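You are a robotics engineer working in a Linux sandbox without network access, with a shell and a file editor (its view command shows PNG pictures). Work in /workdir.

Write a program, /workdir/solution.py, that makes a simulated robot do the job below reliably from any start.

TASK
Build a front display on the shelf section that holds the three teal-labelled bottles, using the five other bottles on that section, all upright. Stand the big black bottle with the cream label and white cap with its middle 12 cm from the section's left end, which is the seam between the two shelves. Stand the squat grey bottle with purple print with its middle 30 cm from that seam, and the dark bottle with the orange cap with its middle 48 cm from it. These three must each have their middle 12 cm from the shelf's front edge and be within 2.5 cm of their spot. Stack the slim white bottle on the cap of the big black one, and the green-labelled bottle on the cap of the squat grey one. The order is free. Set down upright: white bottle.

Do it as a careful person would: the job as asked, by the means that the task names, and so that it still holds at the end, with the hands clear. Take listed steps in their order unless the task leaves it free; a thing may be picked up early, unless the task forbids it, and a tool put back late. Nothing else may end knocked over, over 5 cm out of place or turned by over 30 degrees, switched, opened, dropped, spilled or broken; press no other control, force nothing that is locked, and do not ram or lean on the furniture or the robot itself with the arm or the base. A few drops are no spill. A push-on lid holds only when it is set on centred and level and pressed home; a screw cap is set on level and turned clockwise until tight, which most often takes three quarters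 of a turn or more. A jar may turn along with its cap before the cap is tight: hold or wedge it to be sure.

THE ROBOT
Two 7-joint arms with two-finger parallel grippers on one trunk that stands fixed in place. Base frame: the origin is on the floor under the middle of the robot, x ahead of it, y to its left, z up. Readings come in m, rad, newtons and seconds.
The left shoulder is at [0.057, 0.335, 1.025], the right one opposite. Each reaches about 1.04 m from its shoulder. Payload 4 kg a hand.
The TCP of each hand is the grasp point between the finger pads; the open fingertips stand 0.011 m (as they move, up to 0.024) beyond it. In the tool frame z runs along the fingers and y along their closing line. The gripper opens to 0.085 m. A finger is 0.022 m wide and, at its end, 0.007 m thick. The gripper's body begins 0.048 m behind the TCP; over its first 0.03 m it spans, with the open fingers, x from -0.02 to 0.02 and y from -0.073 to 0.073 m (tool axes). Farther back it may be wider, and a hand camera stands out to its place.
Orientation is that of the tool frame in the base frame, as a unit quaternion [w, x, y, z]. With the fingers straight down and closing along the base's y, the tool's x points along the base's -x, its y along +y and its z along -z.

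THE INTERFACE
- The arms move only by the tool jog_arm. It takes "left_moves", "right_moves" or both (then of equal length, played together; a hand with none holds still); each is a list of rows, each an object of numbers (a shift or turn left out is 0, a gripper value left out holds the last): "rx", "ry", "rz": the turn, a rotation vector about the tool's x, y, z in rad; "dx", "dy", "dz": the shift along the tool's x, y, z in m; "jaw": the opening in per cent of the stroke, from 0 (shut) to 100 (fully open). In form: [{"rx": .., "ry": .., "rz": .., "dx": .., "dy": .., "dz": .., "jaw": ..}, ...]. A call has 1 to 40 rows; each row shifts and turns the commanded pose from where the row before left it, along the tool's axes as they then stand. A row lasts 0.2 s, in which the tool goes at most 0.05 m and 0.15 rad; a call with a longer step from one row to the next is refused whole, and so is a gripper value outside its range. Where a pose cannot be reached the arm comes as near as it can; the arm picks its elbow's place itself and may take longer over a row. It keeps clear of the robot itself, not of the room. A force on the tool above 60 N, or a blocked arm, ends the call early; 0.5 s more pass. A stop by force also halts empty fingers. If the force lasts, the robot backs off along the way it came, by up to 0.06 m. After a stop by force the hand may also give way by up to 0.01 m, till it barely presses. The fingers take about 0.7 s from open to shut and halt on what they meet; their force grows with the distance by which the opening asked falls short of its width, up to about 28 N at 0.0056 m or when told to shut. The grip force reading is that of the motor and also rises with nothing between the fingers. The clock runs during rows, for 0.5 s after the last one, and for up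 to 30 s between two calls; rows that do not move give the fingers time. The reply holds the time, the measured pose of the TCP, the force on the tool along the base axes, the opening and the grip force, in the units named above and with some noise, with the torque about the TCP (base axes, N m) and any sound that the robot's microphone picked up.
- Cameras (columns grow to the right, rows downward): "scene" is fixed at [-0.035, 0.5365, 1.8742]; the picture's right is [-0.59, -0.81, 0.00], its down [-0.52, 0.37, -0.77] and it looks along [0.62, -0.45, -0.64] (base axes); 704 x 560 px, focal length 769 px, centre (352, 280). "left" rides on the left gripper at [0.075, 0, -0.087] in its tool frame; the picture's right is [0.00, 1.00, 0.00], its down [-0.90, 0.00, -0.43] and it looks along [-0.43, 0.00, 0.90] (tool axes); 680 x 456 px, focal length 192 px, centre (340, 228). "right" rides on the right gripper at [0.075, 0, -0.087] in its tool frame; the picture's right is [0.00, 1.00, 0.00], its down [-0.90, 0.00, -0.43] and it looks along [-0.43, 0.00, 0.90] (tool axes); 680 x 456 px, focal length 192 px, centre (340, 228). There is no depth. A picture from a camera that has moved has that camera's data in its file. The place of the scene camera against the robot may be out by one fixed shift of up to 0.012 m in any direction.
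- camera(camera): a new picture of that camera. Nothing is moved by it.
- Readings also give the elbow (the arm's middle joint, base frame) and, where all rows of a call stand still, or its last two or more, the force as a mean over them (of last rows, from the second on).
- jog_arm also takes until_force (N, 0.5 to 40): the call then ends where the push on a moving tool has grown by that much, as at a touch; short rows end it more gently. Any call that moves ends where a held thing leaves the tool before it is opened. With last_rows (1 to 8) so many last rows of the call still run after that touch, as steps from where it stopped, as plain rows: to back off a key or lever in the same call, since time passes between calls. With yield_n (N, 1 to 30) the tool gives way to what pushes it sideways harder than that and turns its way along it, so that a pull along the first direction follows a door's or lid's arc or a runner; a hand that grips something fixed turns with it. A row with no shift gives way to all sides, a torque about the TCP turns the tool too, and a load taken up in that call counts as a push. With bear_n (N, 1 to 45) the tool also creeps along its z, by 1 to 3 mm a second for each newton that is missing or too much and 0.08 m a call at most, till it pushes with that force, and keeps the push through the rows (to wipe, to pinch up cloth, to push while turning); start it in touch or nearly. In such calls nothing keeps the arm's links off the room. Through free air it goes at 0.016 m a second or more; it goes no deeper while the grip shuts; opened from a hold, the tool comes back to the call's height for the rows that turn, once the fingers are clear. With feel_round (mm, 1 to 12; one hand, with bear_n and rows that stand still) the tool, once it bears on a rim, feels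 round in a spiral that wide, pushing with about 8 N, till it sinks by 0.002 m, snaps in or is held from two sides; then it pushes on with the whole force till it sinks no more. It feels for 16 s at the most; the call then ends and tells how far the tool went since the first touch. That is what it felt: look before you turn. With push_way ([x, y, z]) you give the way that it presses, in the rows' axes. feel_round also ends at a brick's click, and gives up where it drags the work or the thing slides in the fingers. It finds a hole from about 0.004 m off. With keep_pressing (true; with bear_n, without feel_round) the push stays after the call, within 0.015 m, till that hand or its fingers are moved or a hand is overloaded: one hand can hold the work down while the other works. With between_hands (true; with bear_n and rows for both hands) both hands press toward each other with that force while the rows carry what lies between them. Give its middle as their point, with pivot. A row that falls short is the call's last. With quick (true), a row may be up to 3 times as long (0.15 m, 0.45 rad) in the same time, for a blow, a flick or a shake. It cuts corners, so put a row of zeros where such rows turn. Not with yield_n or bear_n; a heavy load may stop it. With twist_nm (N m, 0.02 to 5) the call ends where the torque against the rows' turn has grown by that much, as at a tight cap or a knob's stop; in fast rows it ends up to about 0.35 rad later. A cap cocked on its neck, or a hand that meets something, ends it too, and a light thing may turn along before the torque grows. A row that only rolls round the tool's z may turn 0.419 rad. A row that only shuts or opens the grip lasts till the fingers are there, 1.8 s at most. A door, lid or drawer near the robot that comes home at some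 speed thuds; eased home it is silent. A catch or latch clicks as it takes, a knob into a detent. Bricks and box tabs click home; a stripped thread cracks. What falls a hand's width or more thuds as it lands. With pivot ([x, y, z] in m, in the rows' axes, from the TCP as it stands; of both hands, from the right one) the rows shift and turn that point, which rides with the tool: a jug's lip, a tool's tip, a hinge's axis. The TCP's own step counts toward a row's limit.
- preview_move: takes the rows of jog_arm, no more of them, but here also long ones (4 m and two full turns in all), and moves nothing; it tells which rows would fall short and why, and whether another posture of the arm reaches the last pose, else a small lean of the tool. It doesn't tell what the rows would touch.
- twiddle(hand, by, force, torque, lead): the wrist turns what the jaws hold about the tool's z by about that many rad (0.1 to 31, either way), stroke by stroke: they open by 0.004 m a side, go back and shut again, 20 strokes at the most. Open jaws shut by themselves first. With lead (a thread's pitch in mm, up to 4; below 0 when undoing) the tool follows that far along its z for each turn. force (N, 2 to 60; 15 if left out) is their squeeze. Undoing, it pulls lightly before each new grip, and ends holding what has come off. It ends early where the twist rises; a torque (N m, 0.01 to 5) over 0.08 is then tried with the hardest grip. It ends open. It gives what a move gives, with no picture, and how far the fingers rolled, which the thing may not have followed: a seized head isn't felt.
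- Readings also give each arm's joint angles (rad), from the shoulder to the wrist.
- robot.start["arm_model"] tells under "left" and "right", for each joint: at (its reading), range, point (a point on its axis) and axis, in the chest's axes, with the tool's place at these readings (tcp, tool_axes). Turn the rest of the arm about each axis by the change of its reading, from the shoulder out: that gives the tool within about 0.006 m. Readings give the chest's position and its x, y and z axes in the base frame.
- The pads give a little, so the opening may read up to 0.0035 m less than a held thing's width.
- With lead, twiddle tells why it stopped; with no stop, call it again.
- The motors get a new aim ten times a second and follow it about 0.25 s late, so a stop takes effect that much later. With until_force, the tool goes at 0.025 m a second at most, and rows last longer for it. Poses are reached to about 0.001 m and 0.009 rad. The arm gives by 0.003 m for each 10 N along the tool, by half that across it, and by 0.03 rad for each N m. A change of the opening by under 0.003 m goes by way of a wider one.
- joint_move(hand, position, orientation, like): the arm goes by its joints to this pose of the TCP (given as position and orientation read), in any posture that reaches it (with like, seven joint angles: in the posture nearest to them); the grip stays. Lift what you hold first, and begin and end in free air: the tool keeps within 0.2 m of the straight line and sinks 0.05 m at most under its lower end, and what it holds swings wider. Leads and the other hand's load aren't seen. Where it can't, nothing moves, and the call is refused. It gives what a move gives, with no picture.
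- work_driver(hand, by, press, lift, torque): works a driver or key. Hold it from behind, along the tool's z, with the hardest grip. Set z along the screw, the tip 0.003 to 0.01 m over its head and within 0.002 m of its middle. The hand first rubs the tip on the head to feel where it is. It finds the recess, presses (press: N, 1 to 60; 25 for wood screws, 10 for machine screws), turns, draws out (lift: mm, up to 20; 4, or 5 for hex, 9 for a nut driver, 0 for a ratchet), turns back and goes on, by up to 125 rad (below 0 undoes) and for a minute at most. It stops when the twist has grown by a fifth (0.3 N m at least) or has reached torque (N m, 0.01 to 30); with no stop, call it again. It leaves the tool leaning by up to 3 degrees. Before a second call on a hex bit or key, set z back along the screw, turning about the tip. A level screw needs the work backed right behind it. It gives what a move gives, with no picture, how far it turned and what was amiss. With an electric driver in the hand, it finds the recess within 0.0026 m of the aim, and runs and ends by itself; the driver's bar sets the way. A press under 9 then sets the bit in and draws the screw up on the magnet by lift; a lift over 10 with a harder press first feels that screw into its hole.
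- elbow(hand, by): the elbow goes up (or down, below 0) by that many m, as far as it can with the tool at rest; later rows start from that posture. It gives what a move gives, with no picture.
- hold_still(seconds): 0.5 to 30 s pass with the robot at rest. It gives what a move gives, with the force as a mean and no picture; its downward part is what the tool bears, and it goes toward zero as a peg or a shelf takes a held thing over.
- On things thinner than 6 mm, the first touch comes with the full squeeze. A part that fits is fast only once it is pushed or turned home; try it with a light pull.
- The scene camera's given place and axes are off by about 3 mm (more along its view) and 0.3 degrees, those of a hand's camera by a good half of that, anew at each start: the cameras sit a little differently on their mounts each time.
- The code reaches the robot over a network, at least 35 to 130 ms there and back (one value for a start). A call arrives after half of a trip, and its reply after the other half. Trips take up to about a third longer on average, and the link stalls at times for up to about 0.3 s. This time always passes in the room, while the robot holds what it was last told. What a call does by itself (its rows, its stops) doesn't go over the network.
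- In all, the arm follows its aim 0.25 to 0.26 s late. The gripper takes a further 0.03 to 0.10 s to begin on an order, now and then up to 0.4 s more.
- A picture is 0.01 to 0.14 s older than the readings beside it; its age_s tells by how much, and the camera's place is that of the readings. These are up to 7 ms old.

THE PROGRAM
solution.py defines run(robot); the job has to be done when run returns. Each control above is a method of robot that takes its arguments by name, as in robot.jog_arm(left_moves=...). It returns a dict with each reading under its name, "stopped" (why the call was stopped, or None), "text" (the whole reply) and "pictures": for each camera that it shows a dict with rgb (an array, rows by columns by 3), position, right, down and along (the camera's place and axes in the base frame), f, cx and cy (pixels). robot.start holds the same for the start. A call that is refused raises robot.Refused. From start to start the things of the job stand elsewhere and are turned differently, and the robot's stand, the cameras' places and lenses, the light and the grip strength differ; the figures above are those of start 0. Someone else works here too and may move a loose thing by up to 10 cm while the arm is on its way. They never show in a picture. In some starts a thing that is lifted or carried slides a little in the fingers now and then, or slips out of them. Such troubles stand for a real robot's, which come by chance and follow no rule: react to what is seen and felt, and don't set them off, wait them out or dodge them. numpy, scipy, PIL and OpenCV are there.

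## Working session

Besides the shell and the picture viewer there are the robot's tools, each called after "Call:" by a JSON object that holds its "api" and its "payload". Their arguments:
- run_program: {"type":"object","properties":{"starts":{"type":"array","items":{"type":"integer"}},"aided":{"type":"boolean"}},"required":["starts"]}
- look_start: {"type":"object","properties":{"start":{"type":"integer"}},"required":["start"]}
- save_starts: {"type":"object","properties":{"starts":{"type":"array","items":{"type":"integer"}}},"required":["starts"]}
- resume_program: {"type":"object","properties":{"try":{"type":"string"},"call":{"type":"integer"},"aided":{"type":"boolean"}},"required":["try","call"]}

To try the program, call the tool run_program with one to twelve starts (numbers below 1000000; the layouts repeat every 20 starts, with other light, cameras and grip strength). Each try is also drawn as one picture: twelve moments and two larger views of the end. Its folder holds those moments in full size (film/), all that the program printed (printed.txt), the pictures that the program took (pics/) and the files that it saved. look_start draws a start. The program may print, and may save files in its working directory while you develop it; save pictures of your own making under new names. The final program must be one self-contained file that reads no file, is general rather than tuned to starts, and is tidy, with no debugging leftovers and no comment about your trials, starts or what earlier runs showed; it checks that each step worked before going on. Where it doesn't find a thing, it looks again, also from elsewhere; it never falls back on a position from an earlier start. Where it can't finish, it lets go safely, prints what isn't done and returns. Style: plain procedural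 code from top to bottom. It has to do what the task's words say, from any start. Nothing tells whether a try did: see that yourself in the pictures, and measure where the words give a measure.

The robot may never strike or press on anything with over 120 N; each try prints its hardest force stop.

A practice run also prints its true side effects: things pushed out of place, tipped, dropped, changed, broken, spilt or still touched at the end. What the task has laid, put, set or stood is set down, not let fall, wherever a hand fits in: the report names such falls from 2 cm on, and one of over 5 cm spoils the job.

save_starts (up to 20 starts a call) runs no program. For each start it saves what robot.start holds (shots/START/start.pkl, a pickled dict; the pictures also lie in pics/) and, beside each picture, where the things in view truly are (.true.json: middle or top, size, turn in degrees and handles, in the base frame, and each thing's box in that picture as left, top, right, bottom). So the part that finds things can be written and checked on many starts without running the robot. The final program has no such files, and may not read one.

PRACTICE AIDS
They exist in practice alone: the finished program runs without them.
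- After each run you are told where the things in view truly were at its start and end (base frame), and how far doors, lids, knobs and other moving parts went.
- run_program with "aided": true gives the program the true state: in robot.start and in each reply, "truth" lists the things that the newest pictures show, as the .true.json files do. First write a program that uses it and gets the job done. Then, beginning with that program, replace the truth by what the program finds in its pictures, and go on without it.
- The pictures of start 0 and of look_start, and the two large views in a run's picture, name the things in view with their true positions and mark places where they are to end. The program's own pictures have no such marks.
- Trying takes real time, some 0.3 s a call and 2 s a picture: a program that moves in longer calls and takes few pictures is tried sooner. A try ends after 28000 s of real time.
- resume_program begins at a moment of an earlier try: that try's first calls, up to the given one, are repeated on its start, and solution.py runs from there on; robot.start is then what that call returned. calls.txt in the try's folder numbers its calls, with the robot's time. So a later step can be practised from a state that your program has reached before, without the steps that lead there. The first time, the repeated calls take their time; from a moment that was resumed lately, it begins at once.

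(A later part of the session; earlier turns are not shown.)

```bash
cd /workdir && cat build.sh && ./build.sh hooks.py && wc -l src/*.py solution.py && cat src/p0_head.py src/p1_geom.py
```

```text
#!/bin/bash
cd /workdir/src; cat p*.py $@ > ../solution.py; python3 -m py_compile ../solution.py && wc -l ../solution.py
1441 ../solution.py
    75 src/hooks.py
    76 src/p0_head.py
   254 src/p1_geom.py
   110 src/p2_motion.py
   353 src/p3_vision.py
   327 src/p4_plan.py
   246 src/p5_job.py
    24 src/stub.py
  1441 solution.py
  2906 total
"""Build the front display of bottles on the shelf section with the teal bottles.

The hand cameras find the section and the bottles. Each round then picks the next
move from what is seen, plans it clear of shelf and bottles, makes it and checks it.

Places are given in the shelf frame: its origin is on the deck where the seam meets the
front edge, x runs into the shelf, y to the left and z up. A bottle's place is a pair
(middle of its foot, axis); a tool's pose is a pair (position, rotation matrix).
"""
import itertools

import cv2
import numpy as np
from scipy.interpolate import BSpline
from scipy.optimize import least_squares
from scipy.spatial.transform import Rotation

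# The job.
SPOTS = {"black": (0.12, -0.12), "grey": (0.12, -0.30), "orange": (0.12, -0.48)}
STANDS_ON = {"white": "black", "green": "grey"}
MOVABLE = (*SPOTS, *STANDS_ON)
SPOT_TOLERANCE = 0.014
STACK_TOLERANCE = 0.012

# The shelf section.
DEPTH, WIDTH, HEADROOM = 0.30, 0.94, 0.405
FRONT_GROOVE = 0.007
CARD_STRIP = 0.062
SHELF_BOXES = np.array([
    [[0, -WIDTH, -0.035], [DEPTH, 1, 0]],                           # deck
    [[0, -WIDTH, HEADROOM], [DEPTH, 1, 1]],                         # shelves above
    [[DEPTH, -WIDTH, -1], [DEPTH + 0.3, 1, 1]],                     # back wall
    [[0.2, -0.02, HEADROOM - 0.08], [DEPTH, 0.02, HEADROOM]],       # brackets
    [[0.2, -WIDTH, HEADROOM - 0.08], [DEPTH, 0.02 - WIDTH, HEADROOM]],
    [[0.12, 0.13, 0], [DEPTH, 1, 0.12]],                            # goods of the next section
])

# The bottles. The cap is (radius, height of its lower rim). The colours are those of
# label, shoulder and cap, as shares of the shelf's white.
PALE, DARK = (0.95, 0.95, 0.95), (0.08, 0.09, 0.11)
KINDS = {
    "orange": dict(radius=0.0255, height=0.1005, label=(0.009, 0.068), shoulder=0.075, cap=(0.020, 0.087),
                   grip=0.046, colours=((0.72, 0.77, 0.75), DARK, (0.80, 0.45, 0.20))),
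    "teal": dict(radius=0.0273, height=0.094, label=(0.011, 0.061), shoulder=0.067, cap=(0.0205, 0.080),
                 grip=0.044, colours=((0.24, 0.48, 0.53), DARK, PALE)),
    "black": dict(radius=0.031, height=0.1165, label=(0.006, 0.075), shoulder=0.084, cap=(0.025, 0.095),
                  grip=0.054, colours=((0.88, 0.86, 0.79), DARK, PALE)),
    "green": dict(radius=0.026, height=0.092, label=(0.007, 0.058), shoulder=0.065, cap=(0.0207, 0.074),
                  grip=0.042, colours=((0.28, 0.47, 0.36), PALE, PALE)),
    "grey": dict(radius=0.027, height=0.088, label=(0.015, 0.056), shoulder=0.060, cap=(0.0247, 0.070),
                 grip=0.040, colours=((0.62, 0.64, 0.71), (0.8, 0.8, 0.84), PALE)),
    "white": dict(radius=0.0225, height=0.095, label=(0.009, 0.058), shoulder=0.066, cap=(0.0182, 0.078),
                  grip=0.044, colours=((0.78, 0.78, 0.78), PALE, PALE)),
}
NAMES = ("orange", "teal 1", "black", "green", "teal 2", "teal 3", "grey", "white")

# Seeing: how far the cameras are trusted, and the scores of a bottle that is there or is not.
SIGHT, CLOSE_SIGHT = 0.65, 0.4
PRESENT, ABSENT = 0.3, 0.17
LOOKOUTS = {"left": [(-0.05, 0), (-0.24, 0)], "right": [(-0.68, 0), (-0.48, 0)]}
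FURTHER_LOOKOUTS = {"left": [(0, -0.5), (-0.36, -0.3)], "right": [(-0.8, 0.4), (-0.38, 0.4)]}
GLANCES = [(pan, 0, 0, 0, 0, tilt, 0) for pan, tilt in ((0, 0.25), (-0.3, 0), (0.3, -0.2), (0, 0))]

# The robot.
HANDS = ("left", "right")
READY = np.array([-0.2, -0.9, 0.0, 2.35, 0.0, 0.5, 0.0])
STROKE = 0.085
WRIST_BACK = 0.31
WRIST_REACH = (0.26, 0.715)
PAD_LEAD = 0.005
APPROACH = 0.07
HOVER = 0.018
SLIDE = 0.028
MAST = np.array([-0.08, 0.0])
UP = np.array([0.0, 0.0, 1.0])
BASE_FRAME = np.zeros(3), np.eye(3)


# ---------------------------------------------------------------- geometry

def unit(v):
    return v / np.maximum(np.linalg.norm(v, axis=-1, keepdims=True), 1e-9)


def turn(rotvec):
    rotvec = np.asarray(rotvec, float)
    return Rotation.from_rotvec(rotvec.reshape(-1, 3)).as_matrix().reshape(*rotvec.shape, 3)


def turn_between(first, second):
    """The rotation vector, in outer axes, from one orientation to another."""
    return Rotation.from_matrix(second @ first.T).as_rotvec()


def kind_of(name):
    return KINDS[name.split()[0]]


def middle_of(name, place):
    return place[0] + place[1] * kind_of(name)["height"] / 2


def without(bottles, *names):
    return {name: place for name, place in bottles.items() if name not in names}


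def is_upright(place):
    return place[1][2] > 0.9


def tool_axes(toward, axis, pitch):
    """Fingers pointing along `toward`, dipped by `pitch` against `axis`, camera on top."""
    pitch = np.asarray(pitch)[..., None]
    z = np.cos(pitch) * toward - np.sin(pitch) * axis
    x = np.sin(pitch) * toward + np.cos(pitch) * axis
    return np.stack([x, np.cross(z, x), z], -1)


def heading(angle):
    return np.stack([np.cos(angle), np.sin(angle), 0 * np.asarray(angle)], -1)


def backed(pose, by):
    return pose[0] - by * pose[1][..., 2], pose[1]


def raised(pose, by):
    return pose[0] + by * UP, pose[1]


def place_in_tool(pose, place):
    return (place[0] - pose[0]) @ pose[1], place[1] @ pose[1]


def place_on_shelf(pose, held):
    return pose[0] + held[0] @ pose[1].T, held[1] @ pose[1].T


def finger_lead(opening):
    """How far the fingertips have swung forward at this opening."""
    return 0.013 * np.sqrt(max(0, 1 - (opening / 0.087) ** 2)) - 0.002


def hand_balls(opening):
    """Balls (x, y, z, radius) in the tool frame that cover fingers, cameras and wrist."""
    half, lead = opening / 2, finger_lead(opening)
    balls = [(0, 0, -0.112, 0.04), (0, 0, -0.14, 0.042), (-0.04, 0, -0.11, 0.02),
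             (0.082, 0, -0.103, 0.026), (0.05, 0, -0.157, 0.045), (0, 0, -0.18, 0.047),
             (0, 0, -0.22, 0.047), (0, 0, -0.26, 0.05), (0, 0, -WRIST_BACK, 0.06)]
    for side in (-1, 1):
        for x in (-0.006, 0.006):
            balls += [(x, side * y, z + lead, r) for y, z, r in (
                (half + 0.004, 0.006, 0.006), (half + 0.006, -0.007, 0.007),
                (half + 0.007, -0.02, 0.007), (half + 0.011, -0.034, 0.01),
                (half + 0.019, -0.046, 0.012), (0.7 * half + 0.03, -0.063, 0.014))]
            balls.append((2 * x, side * 0.018, -0.088, 0.02))
        balls += [(0, side * (0.35 * half + 0.038), -0.085, 0.02),
                  (0, side * (0.5 * half + 0.012), -0.062, 0.018)]
    return np.array(balls)


def bottle_balls(name, held):
    """Balls that cover a bottle whose place in the tool frame is `held`."""
    kind = kind_of(name)
    foot, axis = held
    radius, across = kind["radius"], unit(np.cross([0, 1, 0], axis))
    balls = [(*(foot + h * axis), radius) for h in np.linspace(radius, kind["height"] - 0.012, 5)]
    for angle in np.arange(8) * np.pi / 4:
        out = np.cos(angle) * across + np.sin(angle) * np.cross(axis, across)
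        balls.append((*(foot + 0.008 * axis + (radius - 0.007) * out), 0.008))
    return np.array(balls)


def gap_to_bottle(points, name, place):
    kind = kind_of(name)
    offset = points - middle_of(name, place).astype(points.dtype)
    along = offset @ place[1].astype(points.dtype)
    out = np.sqrt(np.abs(np.einsum("...i,...i", offset, offset) - along ** 2)) - kind["radius"]
    end = np.abs(along) - kind["height"] / 2
    return np.where((out > 0) & (end > 0), np.sqrt(out ** 2 + end ** 2), np.maximum(out, end))


def gap_to_shelf(points):
    gap = np.inf
    coordinates = [np.ascontiguousarray(points[..., i]) for i in range(3)]
    for low, high in SHELF_BOXES.tolist():
        out = [np.maximum(a - c, c - b) for a, b, c in zip(low, high, coordinates)]
        outside = np.sqrt(sum(np.maximum(o, 0) ** 2 for o in out))
        gap = np.minimum(gap, outside + np.minimum(np.maximum(np.maximum(*out[:2]), out[2]), 0))
    return gap


def ball_centres(poses, balls):
    positions, rotations = poses
    return (positions[..., None, :] + balls[:, :3] @ np.swapaxes(rotations, -1, -2)).astype(np.float32)


def clearance(poses, balls, bottles, shelf=True):
    """The least gap between the balls and the shelf or bottles, for each pose."""
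    centres = ball_centres(poses, balls)
    gap = gap_to_shelf(centres) if shelf else np.ones(centres.shape[:-1])
    for name, place in bottles.items():
        gap = np.minimum(gap, gap_to_bottle(centres, name, place))
    return (gap - balls[:, 3]).min(-1)


# ---------------------------------------------------------------- the arm's model

def to_shelf(cell, pose):
    origin, axes = cell["frame"]
    return (pose[0] - origin) @ axes, axes.T @ pose[1]


def to_base(cell, pose):
    origin, axes = cell["frame"]
    return origin + axes @ pose[0], axes @ pose[1]


def arm_chain(cell, hand, angles):
    """The joints' points and axes and the tool's pose at these angles, in the shelf frame."""
    model = cell["arms"][hand]
    shift, rotation = to_shelf(cell, cell["chest"])
    points, axes = np.empty((7, 3)), np.empty((7, 3))
    for i in range(7):
        points[i], axes[i] = rotation @ model["point"][i] + shift, rotation @ model["axis"][i]
        step = cv2.Rodrigues(axes[i] * (angles[i] - model["at"][i]))[0]
        rotation, shift = step @ rotation, step @ (shift - points[i]) + points[i]
    return points, axes, (rotation @ model["tcp"] + shift, rotation @ model["tool_axes"].T)


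def reach_margin(cell, hand, poses):
    """How far the wrist is inside the arm's reach, and clear of the other hand at rest."""
    shoulder = arm_chain(cell, hand, READY)[0][1]
    idle_joints, _, idle_tool = arm_chain(cell, HANDS[hand == "left"], READY)
    span = np.linalg.norm(backed(poses, WRIST_BACK)[0] - shoulder, axis=-1)
    margin = np.minimum(span - WRIST_REACH[0], WRIST_REACH[1] - span)
    for idle, by in itertools.product(np.linspace(idle_joints[5], idle_tool[0], 3), (0.1, WRIST_BACK)):
        margin = np.minimum(margin, np.linalg.norm(backed(poses, by)[0] - idle, axis=-1) - 0.19)
    return margin


def arm_gap(cell, points):
    """The least gap between the upper arm or forearm and the shelf or the robot's mast."""
    links = np.vstack([np.linspace(points[1], points[3], 10), np.linspace(points[3], points[5], 10)])
    origin, axes = cell["frame"]
    to_mast = np.linalg.norm((origin + links @ axes.T)[:, :2] - MAST, axis=1) - 0.07
    return min(gap_to_shelf(links).min(), to_mast.min()) - 0.06


def step_toward(cell, hand, angles, pose):
    """One step of the least joint motion toward a pose, easing off the joints' limits."""
    low, high = cell["arms"][hand]["range"].T
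    points, axes, tool = arm_chain(cell, hand, angles)
    jacobian = np.vstack([np.cross(axes, tool[0] - points).T, axes.T])
    error = np.r_[pose[0] - tool[0], cv2.Rodrigues(pose[1] @ tool[1].T)[0].ravel()]
    ease = 0.3 * (np.clip(angles, low + 0.5, high - 0.5) - angles)
    square = jacobian @ jacobian.T + 1e-5 * np.eye(6)
    step = ease + jacobian.T @ np.linalg.solve(square, error - jacobian @ ease)
    return angles + step / max(1, np.abs(step).max() / 0.4), points, np.abs(error).max()


def slack_of(cell, hand, angles):
    low, high = cell["arms"][hand]["range"].T
    return np.minimum(angles - low, high - angles)


def postures_at(cell, hand, pose):
    """Different postures that reach a pose, the least twisted first."""
    found = []
    for swivel, twist, bend in itertools.product((0, -0.7, 0.7, -1.5, 1.5), (0, -1.4, 1.4), (-0.7, 0.7)):
        angles = np.array([swivel, 0.5 + 0.4 * abs(swivel), swivel, 1.9, twist, bend, READY[6] - twist])
        for _ in range(25):
            angles, points, error = step_toward(cell, hand, angles, pose)
            if error < 0.001:
                break
        fresh = all(np.abs(angles - other).max() > 0.4 for other in found)
        roomy = slack_of(cell, hand, angles).min() > 0.05 and arm_gap(cell, points) > 0.02
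        if error < 0.001 and fresh and roomy and points[3, 2] > points[1, 2]:
            found.append(angles)
    return sorted(found, key=lambda angles: np.square(angles[::2]).sum())


def rehearse(cell, hand, angles, path, strict=True):
    """Follow a path in the model as the controller would, and give the strain of it.

    The strain grows near the joints' limits, near the shelf and where a joint has to race.
    It is infinite if the arm cannot follow or, when strict, barely can.
    """
    strain = 0
    for pose in zip(*path):
        before = angles
        for _ in range(2):
            angles, points, error = step_toward(cell, hand, angles, pose)
        slack, gap = slack_of(cell, hand, angles), arm_gap(cell, points)
        if gap < -0.005 or error > 0.05 or strict and (slack.min() < 0.04 or error > 0.01 or gap < 0.008):
            return np.inf
        strain = max(strain, 4 * max(0, 0.65 - np.delete(slack, 3).min()) + 30 * max(0, 0.05 - gap)
                     + np.abs(angles - before).max())
    return strain


def swing_is_clear(cell, hand, start, end):
    """Whether the arm can go by its joints from one posture to another."""
    balls, least = hand_balls(STROKE), None
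    for angles in np.linspace(start, end, 3 + int(np.abs(end - start).max() / 0.12)):
        points, _, tool = arm_chain(cell, hand, angles)
        gap = min(arm_gap(cell, points), clearance(tool, balls, cell["bottles"]), tool[0][2] - 0.1)
        least = min(0.03, gap - 0.002) if least is None else least
        if gap < least:
            return False
    return True


def swings_between(cell, hand, start, end):
    """Clear ways by the joints between two postures: the direct one, then those of trees grown from both."""
    if swing_is_clear(cell, hand, start, (start + end) / 2) and swing_is_clear(cell, hand, end, (start + end) / 2):
        yield start, end
    rng = np.random.default_rng(0)
    low, high = cell["arms"][hand]["range"].T
    trees = [(start,)], [(end,)]
    for attempt in range(300):
        side = attempt % 2
        branch = trees[side][int(len(trees[side]) * rng.random() ** 2)]
        step = 0.5 * rng.random() * (trees[1 - side][0][0] - branch[-1]) + 0.35 * rng.normal(size=7)
        via = np.clip(branch[-1] + step, low + 0.15, high - 0.15)
        if swing_is_clear(cell, hand, branch[-1], via):
            trees[side].append((*branch, via))
            other = min(trees[1 - side], key=lambda way: np.linalg.norm(way[-1] - via) + 0.5 * len(way))
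            if swing_is_clear(cell, hand, other[-1], via):
                yield (*branch, via, *other[::-1])[::1 - 2 * side]
```

```bash
cd /workdir && cat src/p2_motion.py src/p3_vision.py
```

```text
# ---------------------------------------------------------------- moving

def measured_pose(cell, hand):
    w, x, y, z = cell["reading"][hand + "_orientation"]
    position = np.array(cell["reading"][hand + "_position"])
    return to_shelf(cell, (position, Rotation.from_quat([x, y, z, w]).as_matrix()))


def aimed_pose(cell, hand):
    return to_shelf(cell, cell["aim"][hand])


def joint_angles(cell, hand):
    return np.array(cell["reading"][hand + "_joint angles"])


def straight(start, end):
    """The poses on the straight way between two poses."""
    rotvec = turn_between(start[1], end[1])
    count = 2 + int(np.linalg.norm(end[0] - start[0]) / 0.015 + np.linalg.norm(rotvec) / 0.08)
    share = np.linspace(0, 1, count)[:, None]
    return start[0] + share * (end[0] - start[0]), turn(share * rotvec) @ start[1]


def joined(*paths):
    return tuple(np.concatenate(part) for part in zip(*paths))


def rows_along(path, step):
    """Rows that follow a path in steps of at most `step`, with a soft start and stop."""
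    positions, rotations = path
    turns = Rotation.from_matrix(rotations[1:] @ np.swapaxes(rotations[:-1], 1, 2)).as_rotvec()
    shifts = np.diff(positions, axis=0)
    lengths = np.maximum(np.linalg.norm(shifts, axis=1), 0.35 * np.linalg.norm(turns, axis=1)) + 1e-9
    for count in itertools.count(2):
        speed = np.minimum(1, (np.minimum(np.arange(count), np.arange(count)[::-1]) + 0.6) / 4)
        if speed.sum() * step >= lengths.sum():
            break
    marks = np.interp(np.cumsum(speed) / speed.sum() * lengths.sum(),
                      np.r_[0, np.cumsum(lengths)], np.arange(len(positions)))
    rows, position, rotation = [], positions[0], rotations[0]
    for mark in marks:
        i = min(int(mark), len(lengths) - 1)
        ahead = positions[i] + (mark - i) * shifts[i], turn((mark - i) * turns[i]) @ rotations[i]
        values = np.r_[(ahead[0] - position) @ rotation, turn_between(rotation, ahead[1]) @ rotation]
        rows.append(dict(zip(("dx", "dy", "dz", "rx", "ry", "rz"), values.tolist())))
        position, rotation = ahead
    return rows


def settle_aim(cell, hand, pose):
    """Note where the tool is commanded after a move. True if it got to the pose."""
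    now = measured_pose(cell, hand)
    arrived = (not cell["reading"]["stopped"] and np.linalg.norm(now[0] - pose[0]) < 0.007
               and np.linalg.norm(turn_between(now[1], pose[1])) < 0.04)
    cell["aim"][hand] = to_base(cell, pose if arrived else now)
    return arrived


def follow(cell, hand, path, step=0.035, **options):
    """Move the tool along a path. True if it arrived without a stop."""
    here = aimed_pose(cell, hand)
    rows = rows_along(joined(straight(here, here), path), step) + [{"dz": 0.0}]
    for first in range(0, len(rows), 40):
        cell["reading"] = cell["robot"].jog_arm(**{hand + "_moves": rows[first:first + 40]}, **options)
        if cell["reading"]["stopped"]:
            break
    return settle_aim(cell, hand, (path[0][-1], path[1][-1]))


def move_to(cell, hand, pose, step=0.02, **options):
    return follow(cell, hand, straight(aimed_pose(cell, hand), pose), step, **options)


def set_jaws(cell, hand, opening):
    """Open or shut the fingers and give the opening that they reach."""
    rows = [{"jaw": min(100.0, 100 * opening / STROKE)}, {"dz": 0.0}]
    cell["reading"] = cell["robot"].jog_arm(**{hand + "_moves": rows})
    if cell["reading"]["stopped"]:
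        cell["aim"][hand] = to_base(cell, measured_pose(cell, hand))
    return cell["reading"][hand + "_gripper_width"]


def swing_leg(cell, hand, angles):
    """Go by the joints straight to a posture. True if the tool got to that posture's pose."""
    pose = arm_chain(cell, hand, angles)[2]
    position, rotation = to_base(cell, pose)
    x, y, z, w = Rotation.from_matrix(rotation).as_quat().tolist()
    try:
        cell["reading"] = cell["robot"].joint_move(hand=hand, position=position.tolist(),
                                                   orientation=[w, x, y, z], like=angles.tolist())
    except cell["robot"].Refused:
        return False
    return settle_aim(cell, hand, pose)


def swing_to(cell, hand, angles):
    """Go by the joints to a posture, in short legs along a clear way. True if it got there."""
    for attempt in range(3):
        ways = swings_between(cell, hand, joint_angles(cell, hand), angles)
        way = next(itertools.islice(ways, attempt, None), None)
        if way is None:
            break
        legs = [leg for start, end in zip(way, way[1:])
                for leg in np.linspace(start, end, 2 + int(np.abs(end - start).max() / 1.2))[1:]]
        if all(swing_leg(cell, hand, leg) for leg in legs):
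            return True
    return False


# ---------------------------------------------------------------- pictures

def tones_of(colour):
    """Brightness, redness and blueness of white-balanced colours, on a log scale."""
    red, green, blue = np.moveaxis(np.log(np.float32(colour) + 0.12), -1, 0)
    return np.stack([(red + green + blue) / 3, red - green, blue - green], -1)


def edges_of(colour):
    """Each pixel's edge as a vector at twice its normal's angle, of length 1 at most."""
    smooth = cv2.GaussianBlur(np.sqrt(colour), (0, 0), 0.8)
    gx, gy = cv2.Sobel(smooth, -1, 1, 0) / 8, cv2.Sobel(smooth, -1, 0, 1) / 8
    xx, yy, xy = (gx * gx).mean(2), (gy * gy).mean(2), (gx * gy).mean(2)
    scale = 0.4 * (xx + yy) + 0.6 * cv2.dilate(xx + yy, np.ones((3, 3))) + 0.007 ** 2
    return np.dstack([xx - yy, 2 * xy]) / scale[..., None]


def lines_of(colour):
    """How far each pixel is on a thin dark line."""
    grey = cv2.GaussianBlur(colour.max(2), (0, 0), 0.7)
    around = cv2.morphologyEx(grey, cv2.MORPH_CLOSE, np.ones((9, 9)))
    return cv2.GaussianBlur(np.sqrt(np.maximum(0, (around - grey) / (around + 0.2) - 0.04)), (0, 0), 1)


def project(view, points):
    """The pixels at which points appear."""
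    seen = (points - view["eye"]) @ view["lens"]
    return seen[..., :2] / np.maximum(seen[..., 2:], 0.005)


def sample(image, pixels):
    """The image's values at pixels given in rows; zero outside the picture."""
    flat = np.float32(pixels).reshape(-1, pixels.shape[-2], 2)
    return cv2.remap(image, flat, None, cv2.INTER_LINEAR).reshape(pixels.shape[:-1] + image.shape[2:])


def blot(view, mask, points):
    """Clear the mask where the convex body with these corners appears."""
    ahead = points[(points - view["eye"]) @ view["lens"][:, 2] > 0.005]
    if len(ahead) > 2:
        cv2.fillConvexPoly(mask, cv2.convexHull(np.int32(project(view, ahead).round())), 0)


def placed(cell, view):
    """The view with its camera's place and projection in the present shelf frame."""
    picture = view["picture"]
    axes = np.transpose([picture["right"], picture["down"], picture["along"]])
    eye, axes = to_shelf(cell, (np.array(picture["position"]), axes))
    inner = [[picture["f"], 0, 0], [0, picture["f"], 0], [picture["cx"], picture["cy"], 1]]
    return {**view, "eye": eye, "lens": axes @ inner}


def view_of(cell, hand, picture):
    """A hand camera's picture with the maps that are read from it."""
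    colour = np.float32(picture["rgb"])
    grey = colour.mean(2)
    colour /= np.maximum(1, np.median(colour[grey >= np.percentile(grey, 65)], 0))
    view = placed(cell, dict(picture=picture, tones=tones_of(cv2.GaussianBlur(colour, (0, 0), 1)),
                             edges=edges_of(colour), lines=lines_of(colour), free=np.ones_like(grey)))
    position, rotation = measured_pose(cell, hand)
    for part in gripper_parts(cell["reading"][hand + "_gripper_width"]):
        blot(view, view["free"], position + part @ rotation.T)
    return view


def gripper_parts(opening):
    """The corners, in the tool frame, of the gripper's parts that its camera sees."""
    half, lead = opening / 2 - 0.001, finger_lead(opening)
    tip, knuckle = lead + 0.015, lead - 0.029
    pad = 0.012, [(half, tip), (half + 0.01, tip), (half + 0.018, knuckle), (half, knuckle)]
    outer_link = 0.012, [(half, knuckle), (half + 0.038, knuckle), (0.6 * half + 0.056, -0.075), (half, -0.075)]
    inner_link = 0.02, [(half, knuckle - 0.002), (half + 0.01, knuckle - 0.002), (0.03, -0.085), (0.007, -0.085)]
    palm = 0.03, [(0, -0.056), (0.04, -0.056), (0.04, -0.095), (0, -0.095)]
    return [np.array([(x, side * y, z) for y, z in outline for x in (-depth, depth)])
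            for depth, outline in (pad, outer_link, inner_link, palm) for side in (-1, 1)]


def take_view(cell, hand):
    return view_of(cell, hand, cell["robot"].camera(camera=hand)["pictures"][hand])


def masked(view, bottles, beyond=np.inf):
    """The view without what is hidden by the bottles that are nearer than a point."""
    free = view["free"].copy()
    for name, (foot, axis) in bottles.items():
        if np.linalg.norm(middle_of(name, (foot, axis)) - view["eye"]) < np.linalg.norm(beyond - view["eye"]):
            kind = kind_of(name)
            ring = turn(np.arange(16)[:, None] * np.pi / 8 * axis) @ unit(np.cross(axis, [0.6, 0, 0.8]))
            for radius, heights in ((kind["radius"], (0, kind["shoulder"] + 0.005)),
                                    (kind["cap"][0], (kind["shoulder"], kind["height"]))):
                blot(view, free, np.vstack([foot + h * axis + (radius + 0.0025) * ring for h in heights]))
    return {**view, "free": free}


# ---------------------------------------------------------------- matching a bottle

def outline_of(kind):
    """Short pieces of a bottle's edges: (radius, height, share of the visible arc, width, length, end)."""
    radius, top, (cap, rim) = kind["radius"], kind["height"], kind["cap"]
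    pieces = []
    arcs = [(cap - 0.0003, top - 0.0005, 20, 1), (cap, rim, 6, 0), (radius - 0.001, 0.002, 8, -1)]
    if abs(kind["colours"][0][1] - kind["colours"][1][1]) > 0.3:
        arcs.append((radius, kind["label"][1], 8, 0))
    for r, height, count, end in arcs:
        pieces += [(r, height, (2 * i + 1) / count - 1, 2 / count, 0, end) for i in range(count)]
    for r, low, high, count in ((radius, 0.004, kind["shoulder"], 9), (cap, rim, top, 3)):
        length = (high - low) / count
        pieces += [(r, low + (i + 0.5) * length, side, 0, length, 0) for i in range(count) for side in (-1, 1)]
    return np.float32(pieces).T


def patches_of(kind):
    """Spots on label, shoulder and cap, as (radius, height, share of the visible arc), and their tones."""
    (low, high), (cap, rim) = kind["label"], kind["cap"]
    bands = [(kind["radius"], height, 0) for height in np.linspace(low + 0.006, high - 0.005, 3)]
    bands += [(kind["radius"] - 0.001, kind["shoulder"], 1), (cap, kind["height"] - 0.006, 2)]
    spots = [(r, height, share, part) for r, height, part in bands for share in (-0.65, -0.25, 0.25, 0.65)]
    return np.float32(spots).T[:3], tones_of([kind["colours"][spot[3]] for spot in spots])


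def agreement_of(edges, tangents):
    """1 where a sharp edge runs along the tangent, -1 where it runs across it."""
    dx, dy = tangents[..., 0], tangents[..., 1]
    return (edges[..., 0] * (dy * dy - dx * dx) - 2 * edges[..., 1] * dx * dy) / (dx * dx + dy * dy + 1e-12)


def match_in_view(view, kind, feet, axes):
    """For each trial place: how well edges and colours agree, and the share that is in sight."""
    to_eye = view["eye"] - feet
    above = np.sum(to_eye * axes, -1, keepdims=True)
    facing = to_eye - above * axes
    away, facing = np.float32(np.linalg.norm(facing, axis=-1, keepdims=True)) + 1e-6, unit(facing)
    basis = np.float32(np.stack([facing, np.cross(axes, facing), axes, -to_eye], 1) @ view["lens"])

    def pixels(radius, height, angle):
        local = np.stack(np.broadcast_arrays(radius * np.cos(angle), radius * np.sin(angle), height, np.float32(1)), -1)
        seen = local @ basis
        return seen[..., :2] / np.maximum(seen[..., 2:], 0.005)

    radius, height, share, width, length, end = outline_of(kind)
    span = np.where(end * (above - height) > 0, np.float32(np.pi), np.arccos(np.minimum(1, radius / away)))
    middle = pixels(radius, height, share * span)
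    tangents = pixels(radius, height + length / 10, (share + width / 10) * span) - middle
    agreement = agreement_of(sample(view["edges"], middle), tangents)
    weight = np.sqrt(np.hypot(tangents[..., 0], tangents[..., 1])) * np.minimum(1, span)
    weight *= sample(view["free"], middle) / (weight.sum(1, keepdims=True) + 1e-9)
    in_sight = weight.sum(1)

    (radius, height, share), tones = patches_of(kind)
    span = np.arccos(np.minimum(1, radius / away))
    spots = pixels(radius, height, share * span)
    leeway = np.float32([0.45, 0.07, 0.07]) + np.float32([0, 0.6, 0.6]) * np.abs(tones)
    misfit = 1 - np.exp(-0.5 * np.square((sample(view["tones"], spots) - tones) / leeway).sum(-1))
    shown = sample(view["free"], spots) * (away > 0.7 * np.abs(above - height))
    misfit = (misfit * shown).sum(1) / (shown.sum(1) + 1)
    return (weight * agreement).sum(1) / (in_sight + 1e-6) - 0.5 * np.maximum(0, misfit - 0.2), in_sight


def match(views, name, feet, axes):
    """For each trial place: the score over all views, and the largest share in sight in one of them."""
    axes = np.broadcast_to(axes, feet.shape)
    total, weight, most = np.zeros((3, len(feet)))
    for view in views:
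        distance = np.linalg.norm(middle_of(name, (feet, axes)) - view["eye"], axis=1)
        near = np.flatnonzero(distance < SIGHT)
        for part in np.array_split(near, 1 + len(near) // 3000) if len(near) else ():
            score, in_sight = match_in_view(view, kind_of(name), feet[part], axes[part])
            in_sight *= np.clip((SIGHT - distance[part]) / 0.15, 0, 1)
            total[part] += score * in_sight
            weight[part] += in_sight
            most[part] = np.maximum(most[part], in_sight)
    return total / np.maximum(weight, 0.5 + 0.3 * weight), most


def grid_of(*ranges):
    return np.stack(np.meshgrid(*ranges, indexing="ij"), -1).reshape(-1, len(ranges))


def fit_bottle(views, name, place, others):
    """Shift a bottle's place by a little to fit the views: (score, share in sight, place)."""
    views = [masked(view, others, middle_of(name, place)) for view in views]
    for step, count in ((0.0015, 5), (0.0005, 2)):
        ticks = step * np.arange(-count, count + 1)
        trials = grid_of(ticks, ticks, [0] if is_upright(place) else 20 * ticks)
        axes = turn(trials[:, 2:] * UP) @ place[1]
        feet = middle_of(name, place) + trials * [1, 1, 0] - axes * kind_of(name)["height"] / 2
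        scores, in_sight = match(views, name, feet, axes)
        best = np.argmax(scores - 2 * np.linalg.norm(trials[:, :2], axis=1))
        place = feet[best], axes[best]
    return scores[best], in_sight[best], place


def trial_places(name, others, lying):
    """The places to try for a bottle: standing on the deck or on another bottle, or lying."""
    kind = kind_of(name)
    if lying:
        trials = grid_of(np.arange(0.01, DEPTH - 0.015, 0.007), np.arange(0.15, -WIDTH, -0.007), np.arange(0, 6.2, 0.26))
        axes = heading(trials[:, 2])
        return trials * [1, 1, 0] + kind["radius"] * UP - axes * kind["height"] / 2, axes
    feet = [grid_of(np.arange(0.012, DEPTH - 0.015, 0.004), np.arange(0.15, -WIDTH, -0.004), [0])]
    if name in STANDS_ON:
        base, ticks = STANDS_ON[name], np.arange(-0.024, 0.025, 0.003)
        x, y = others[base][0][:2] if base in others else SPOTS[base]
        feet.append(grid_of(x + ticks, y + ticks, [kind_of(base)["height"]]))
    feet = np.vstack(feet)
    return feet, np.broadcast_to(UP, feet.shape)


def search_bottle(views, name, others, lying=False):
    """The place on the section that fits a bottle best: (score, share in sight, place)."""
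    feet, axes = trial_places(name, others, lying)
    vacant = np.ones(len(feet), bool)
    for other, place in others.items():
        vacant &= gap_to_bottle(middle_of(name, (feet, axes)), other, place) > kind_of(name)["radius"] - 0.007
    feet, axes = feet[vacant], axes[vacant]
    soft = [{**masked(view, others), "edges": 1.5 * cv2.GaussianBlur(view["edges"], (0, 0), 1.2)} for view in views]
    scores, fits = match(soft, name, feet, axes)[0], []
    for _ in range(8):
        best = scores.argmax()
        fits.append(fit_bottle(views, name, (feet[best], axes[best]), others))
        scores[np.linalg.norm(feet - feet[best], axis=1) < 0.012] = -1
    return max(fits, key=lambda fit: fit[0])


def climb(score, start, spread):
    """The values near `start` with the best score, found by sampling ever closer."""
    rng = np.random.default_rng(0)
    elite = np.array([start], float)
    for scale in 0.72 ** np.arange(9):
        trials = np.vstack([elite, rng.choice(elite, 250) + scale * rng.normal(size=(250, len(start))) * spread])
        scores = score(trials)
        elite = trials[np.argsort(-scores)[:6]]
    return elite[0], scores.max()


# ---------------------------------------------------------------- finding things

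def teal_point(views):
    """The point before the robot at which all views show the most teal, or None."""
    points = grid_of(np.arange(0.35, 1.2, 0.01), np.arange(-0.7, 0.7, 0.01), np.arange(0.7, 1.2, 0.01))
    votes = 1
    for view in views:
        difference = (view["tones"] - tones_of(KINDS["teal"]["colours"][0])) / [0.6, 0.3, 0.1]
        teal = cv2.GaussianBlur(np.float32(np.abs(difference).max(2) < 1), (0, 0), 12)
        votes = votes * sample(teal, project(view, points).reshape(-1, 50, 2)).ravel()
    return points[votes.argmax()] if votes.max() > 0.04 ** len(views) else None


def line_score(views, frames, start, end):
    """How well a line of the shelf lies on dark lines, for each trial frame (x, y, z, yaw)."""
    points = frames[:, None, :3] + np.linspace(start, end, 60) @ np.swapaxes(turn(frames[:, 3:] * UP), 1, 2)
    found, in_sight = 0, 0
    for view in views:
        values = sample(np.dstack([view["lines"] * view["free"], view["free"]]), project(view, points)).sum(1)
        found, in_sight = found + values[:, 0], in_sight + values[:, 1]
    return found / (in_sight + 10)


def front_score(views, frames):
    return line_score(views, frames, (FRONT_GROOVE, 0, 0), (FRONT_GROOVE, -WIDTH, 0))


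def seam_score(views, frames):
    return line_score(views, frames, (0.015, 0, 0), (DEPTH - 0.05, 0, 0))


def frame_at_height(views, teal, height):
    """The shelf frame at this height from the groove before the teal bottles and the seam to their left."""
    frames = grid_of(teal[0] - np.arange(0.06, DEPTH, 0.002), [teal[1] + WIDTH / 2], [height], np.arange(-0.1, 0.1, 0.005))
    front = frames[front_score(views, frames).argmax()]
    frames = front + np.arange(0.1 - WIDTH / 2, WIDTH / 2, 0.0015)[:, None] * [*heading(front[3] + np.pi / 2), 0]
    return frames[seam_score(views, frames).argmax()]


def find_shelf(cell, views):
    """Fit the shelf frame to the front groove and the seam. True if both are seen."""
    views = [placed({"frame": BASE_FRAME}, view) for view in views]
    teal = teal_point(views[:2])
    if teal is None:
        return False
    deck = teal[2] - 0.02

    def score(frames):
        return np.sqrt(front_score(views, frames) * seam_score(views, frames)) - 60 * (frames[:, 2] - deck) ** 2

    guesses = np.array([frame_at_height(views, teal, deck + rise) for rise in np.arange(-0.03, 0.031, 0.004)])
    frame, top = climb(score, guesses[score(guesses).argmax()], 0.003)
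    if top > 0.2:
        cell["frame"] = frame[:3], turn(frame[3] * UP)
    return top > 0.2


def find_bottles(views):
    """The places of the section's bottles that the views show, standing or lying."""
    bottles = {}
    for lying, name in itertools.product((False, False, True), NAMES):
        if name not in bottles:
            score, _, place = search_bottle(views, name, bottles, lying)
            if score > PRESENT:
                bottles[name] = place
    return {name: fit_bottle(views, name, place, without(bottles, name))[2] for name, place in bottles.items()}


def check_bottles(cell, view):
    """Bring the places of the bottles near a camera up to date. True if one has moved or is gone."""
    bottles, changed = cell["bottles"], False
    for name in sorted(bottles, key=lambda name: np.linalg.norm(bottles[name][0] - view["eye"])):
        place, others = bottles[name], without(bottles, name)
        sight = middle_of(name, place) - view["eye"]
        distance = np.linalg.norm(sight)
        if distance > CLOSE_SIGHT:
            continue
        score, in_sight, seen = fit_bottle([view], name, place, others)
        if in_sight < 0.55:
            continue
        shift = seen[0] - place[0]
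        across = shift - (shift @ unit(sight)) * unit(sight)
        if score > PRESENT and np.linalg.norm(across) < 0.005 + 0.015 * distance:
            bottles[name] = place[0] + min(1, (0.16 / distance) ** 2) * across * [1, 1, 0], seen[1]
            continue
        better, _, elsewhere = search_bottle([view], name, others)
        if better > max(PRESENT, score - 0.03) and np.linalg.norm(elsewhere[0] - place[0]) > 0.006:
            bottles[name], changed = elsewhere, True
        elif score < ABSENT:
            cell["missing"].add(name)
            changed = True
    return changed


def look(cell, hand):
    return check_bottles(cell, take_view(cell, hand))


def find_cap(view, name, pose, held):
    """Find a held bottle's cap as a smooth disc with a sharp rim: (score, its middle in the tool frame)."""
    kind, (foot, axis) = kind_of(name), held
    ways = np.array([np.cross([0, 1, 0], axis), [0, 1, 0], axis])
    top = foot + kind["height"] * axis
    ring = (kind["cap"][0] - 0.0003) * heading(np.linspace(0, 2 * np.pi, 48, endpoint=False))
    busy = cv2.GaussianBlur(np.square(view["edges"]).sum(2), (0, 0), 2)

    def score(shifts, edges=view["edges"]):
        rim = np.float32(project(view, pose[0] + (top + (shifts[:, None] + ring) @ ways) @ pose[1].T))
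        sharp = agreement_of(sample(edges, rim), np.roll(rim, 1, 1) - np.roll(rim, -1, 1))
        inside = [sample(busy, share * rim + (1 - share) * rim.mean(1, keepdims=True)) for share in (0.7, 0.85)]
        return (sharp - np.mean(inside, 0)).mean(1) - np.abs(shifts) @ [4, 4, 0.5]

    shifts = grid_of(np.arange(-0.012, 0.013, 0.001), np.arange(-0.004, 0.005, 0.001), np.arange(-0.06, 0.03, 0.002))
    start = shifts[score(shifts, 2 * cv2.GaussianBlur(view["edges"], (0, 0), 1.5)).argmax()]
    shift, best = climb(score, start, 0.001)
    return best, top + shift @ ways
```

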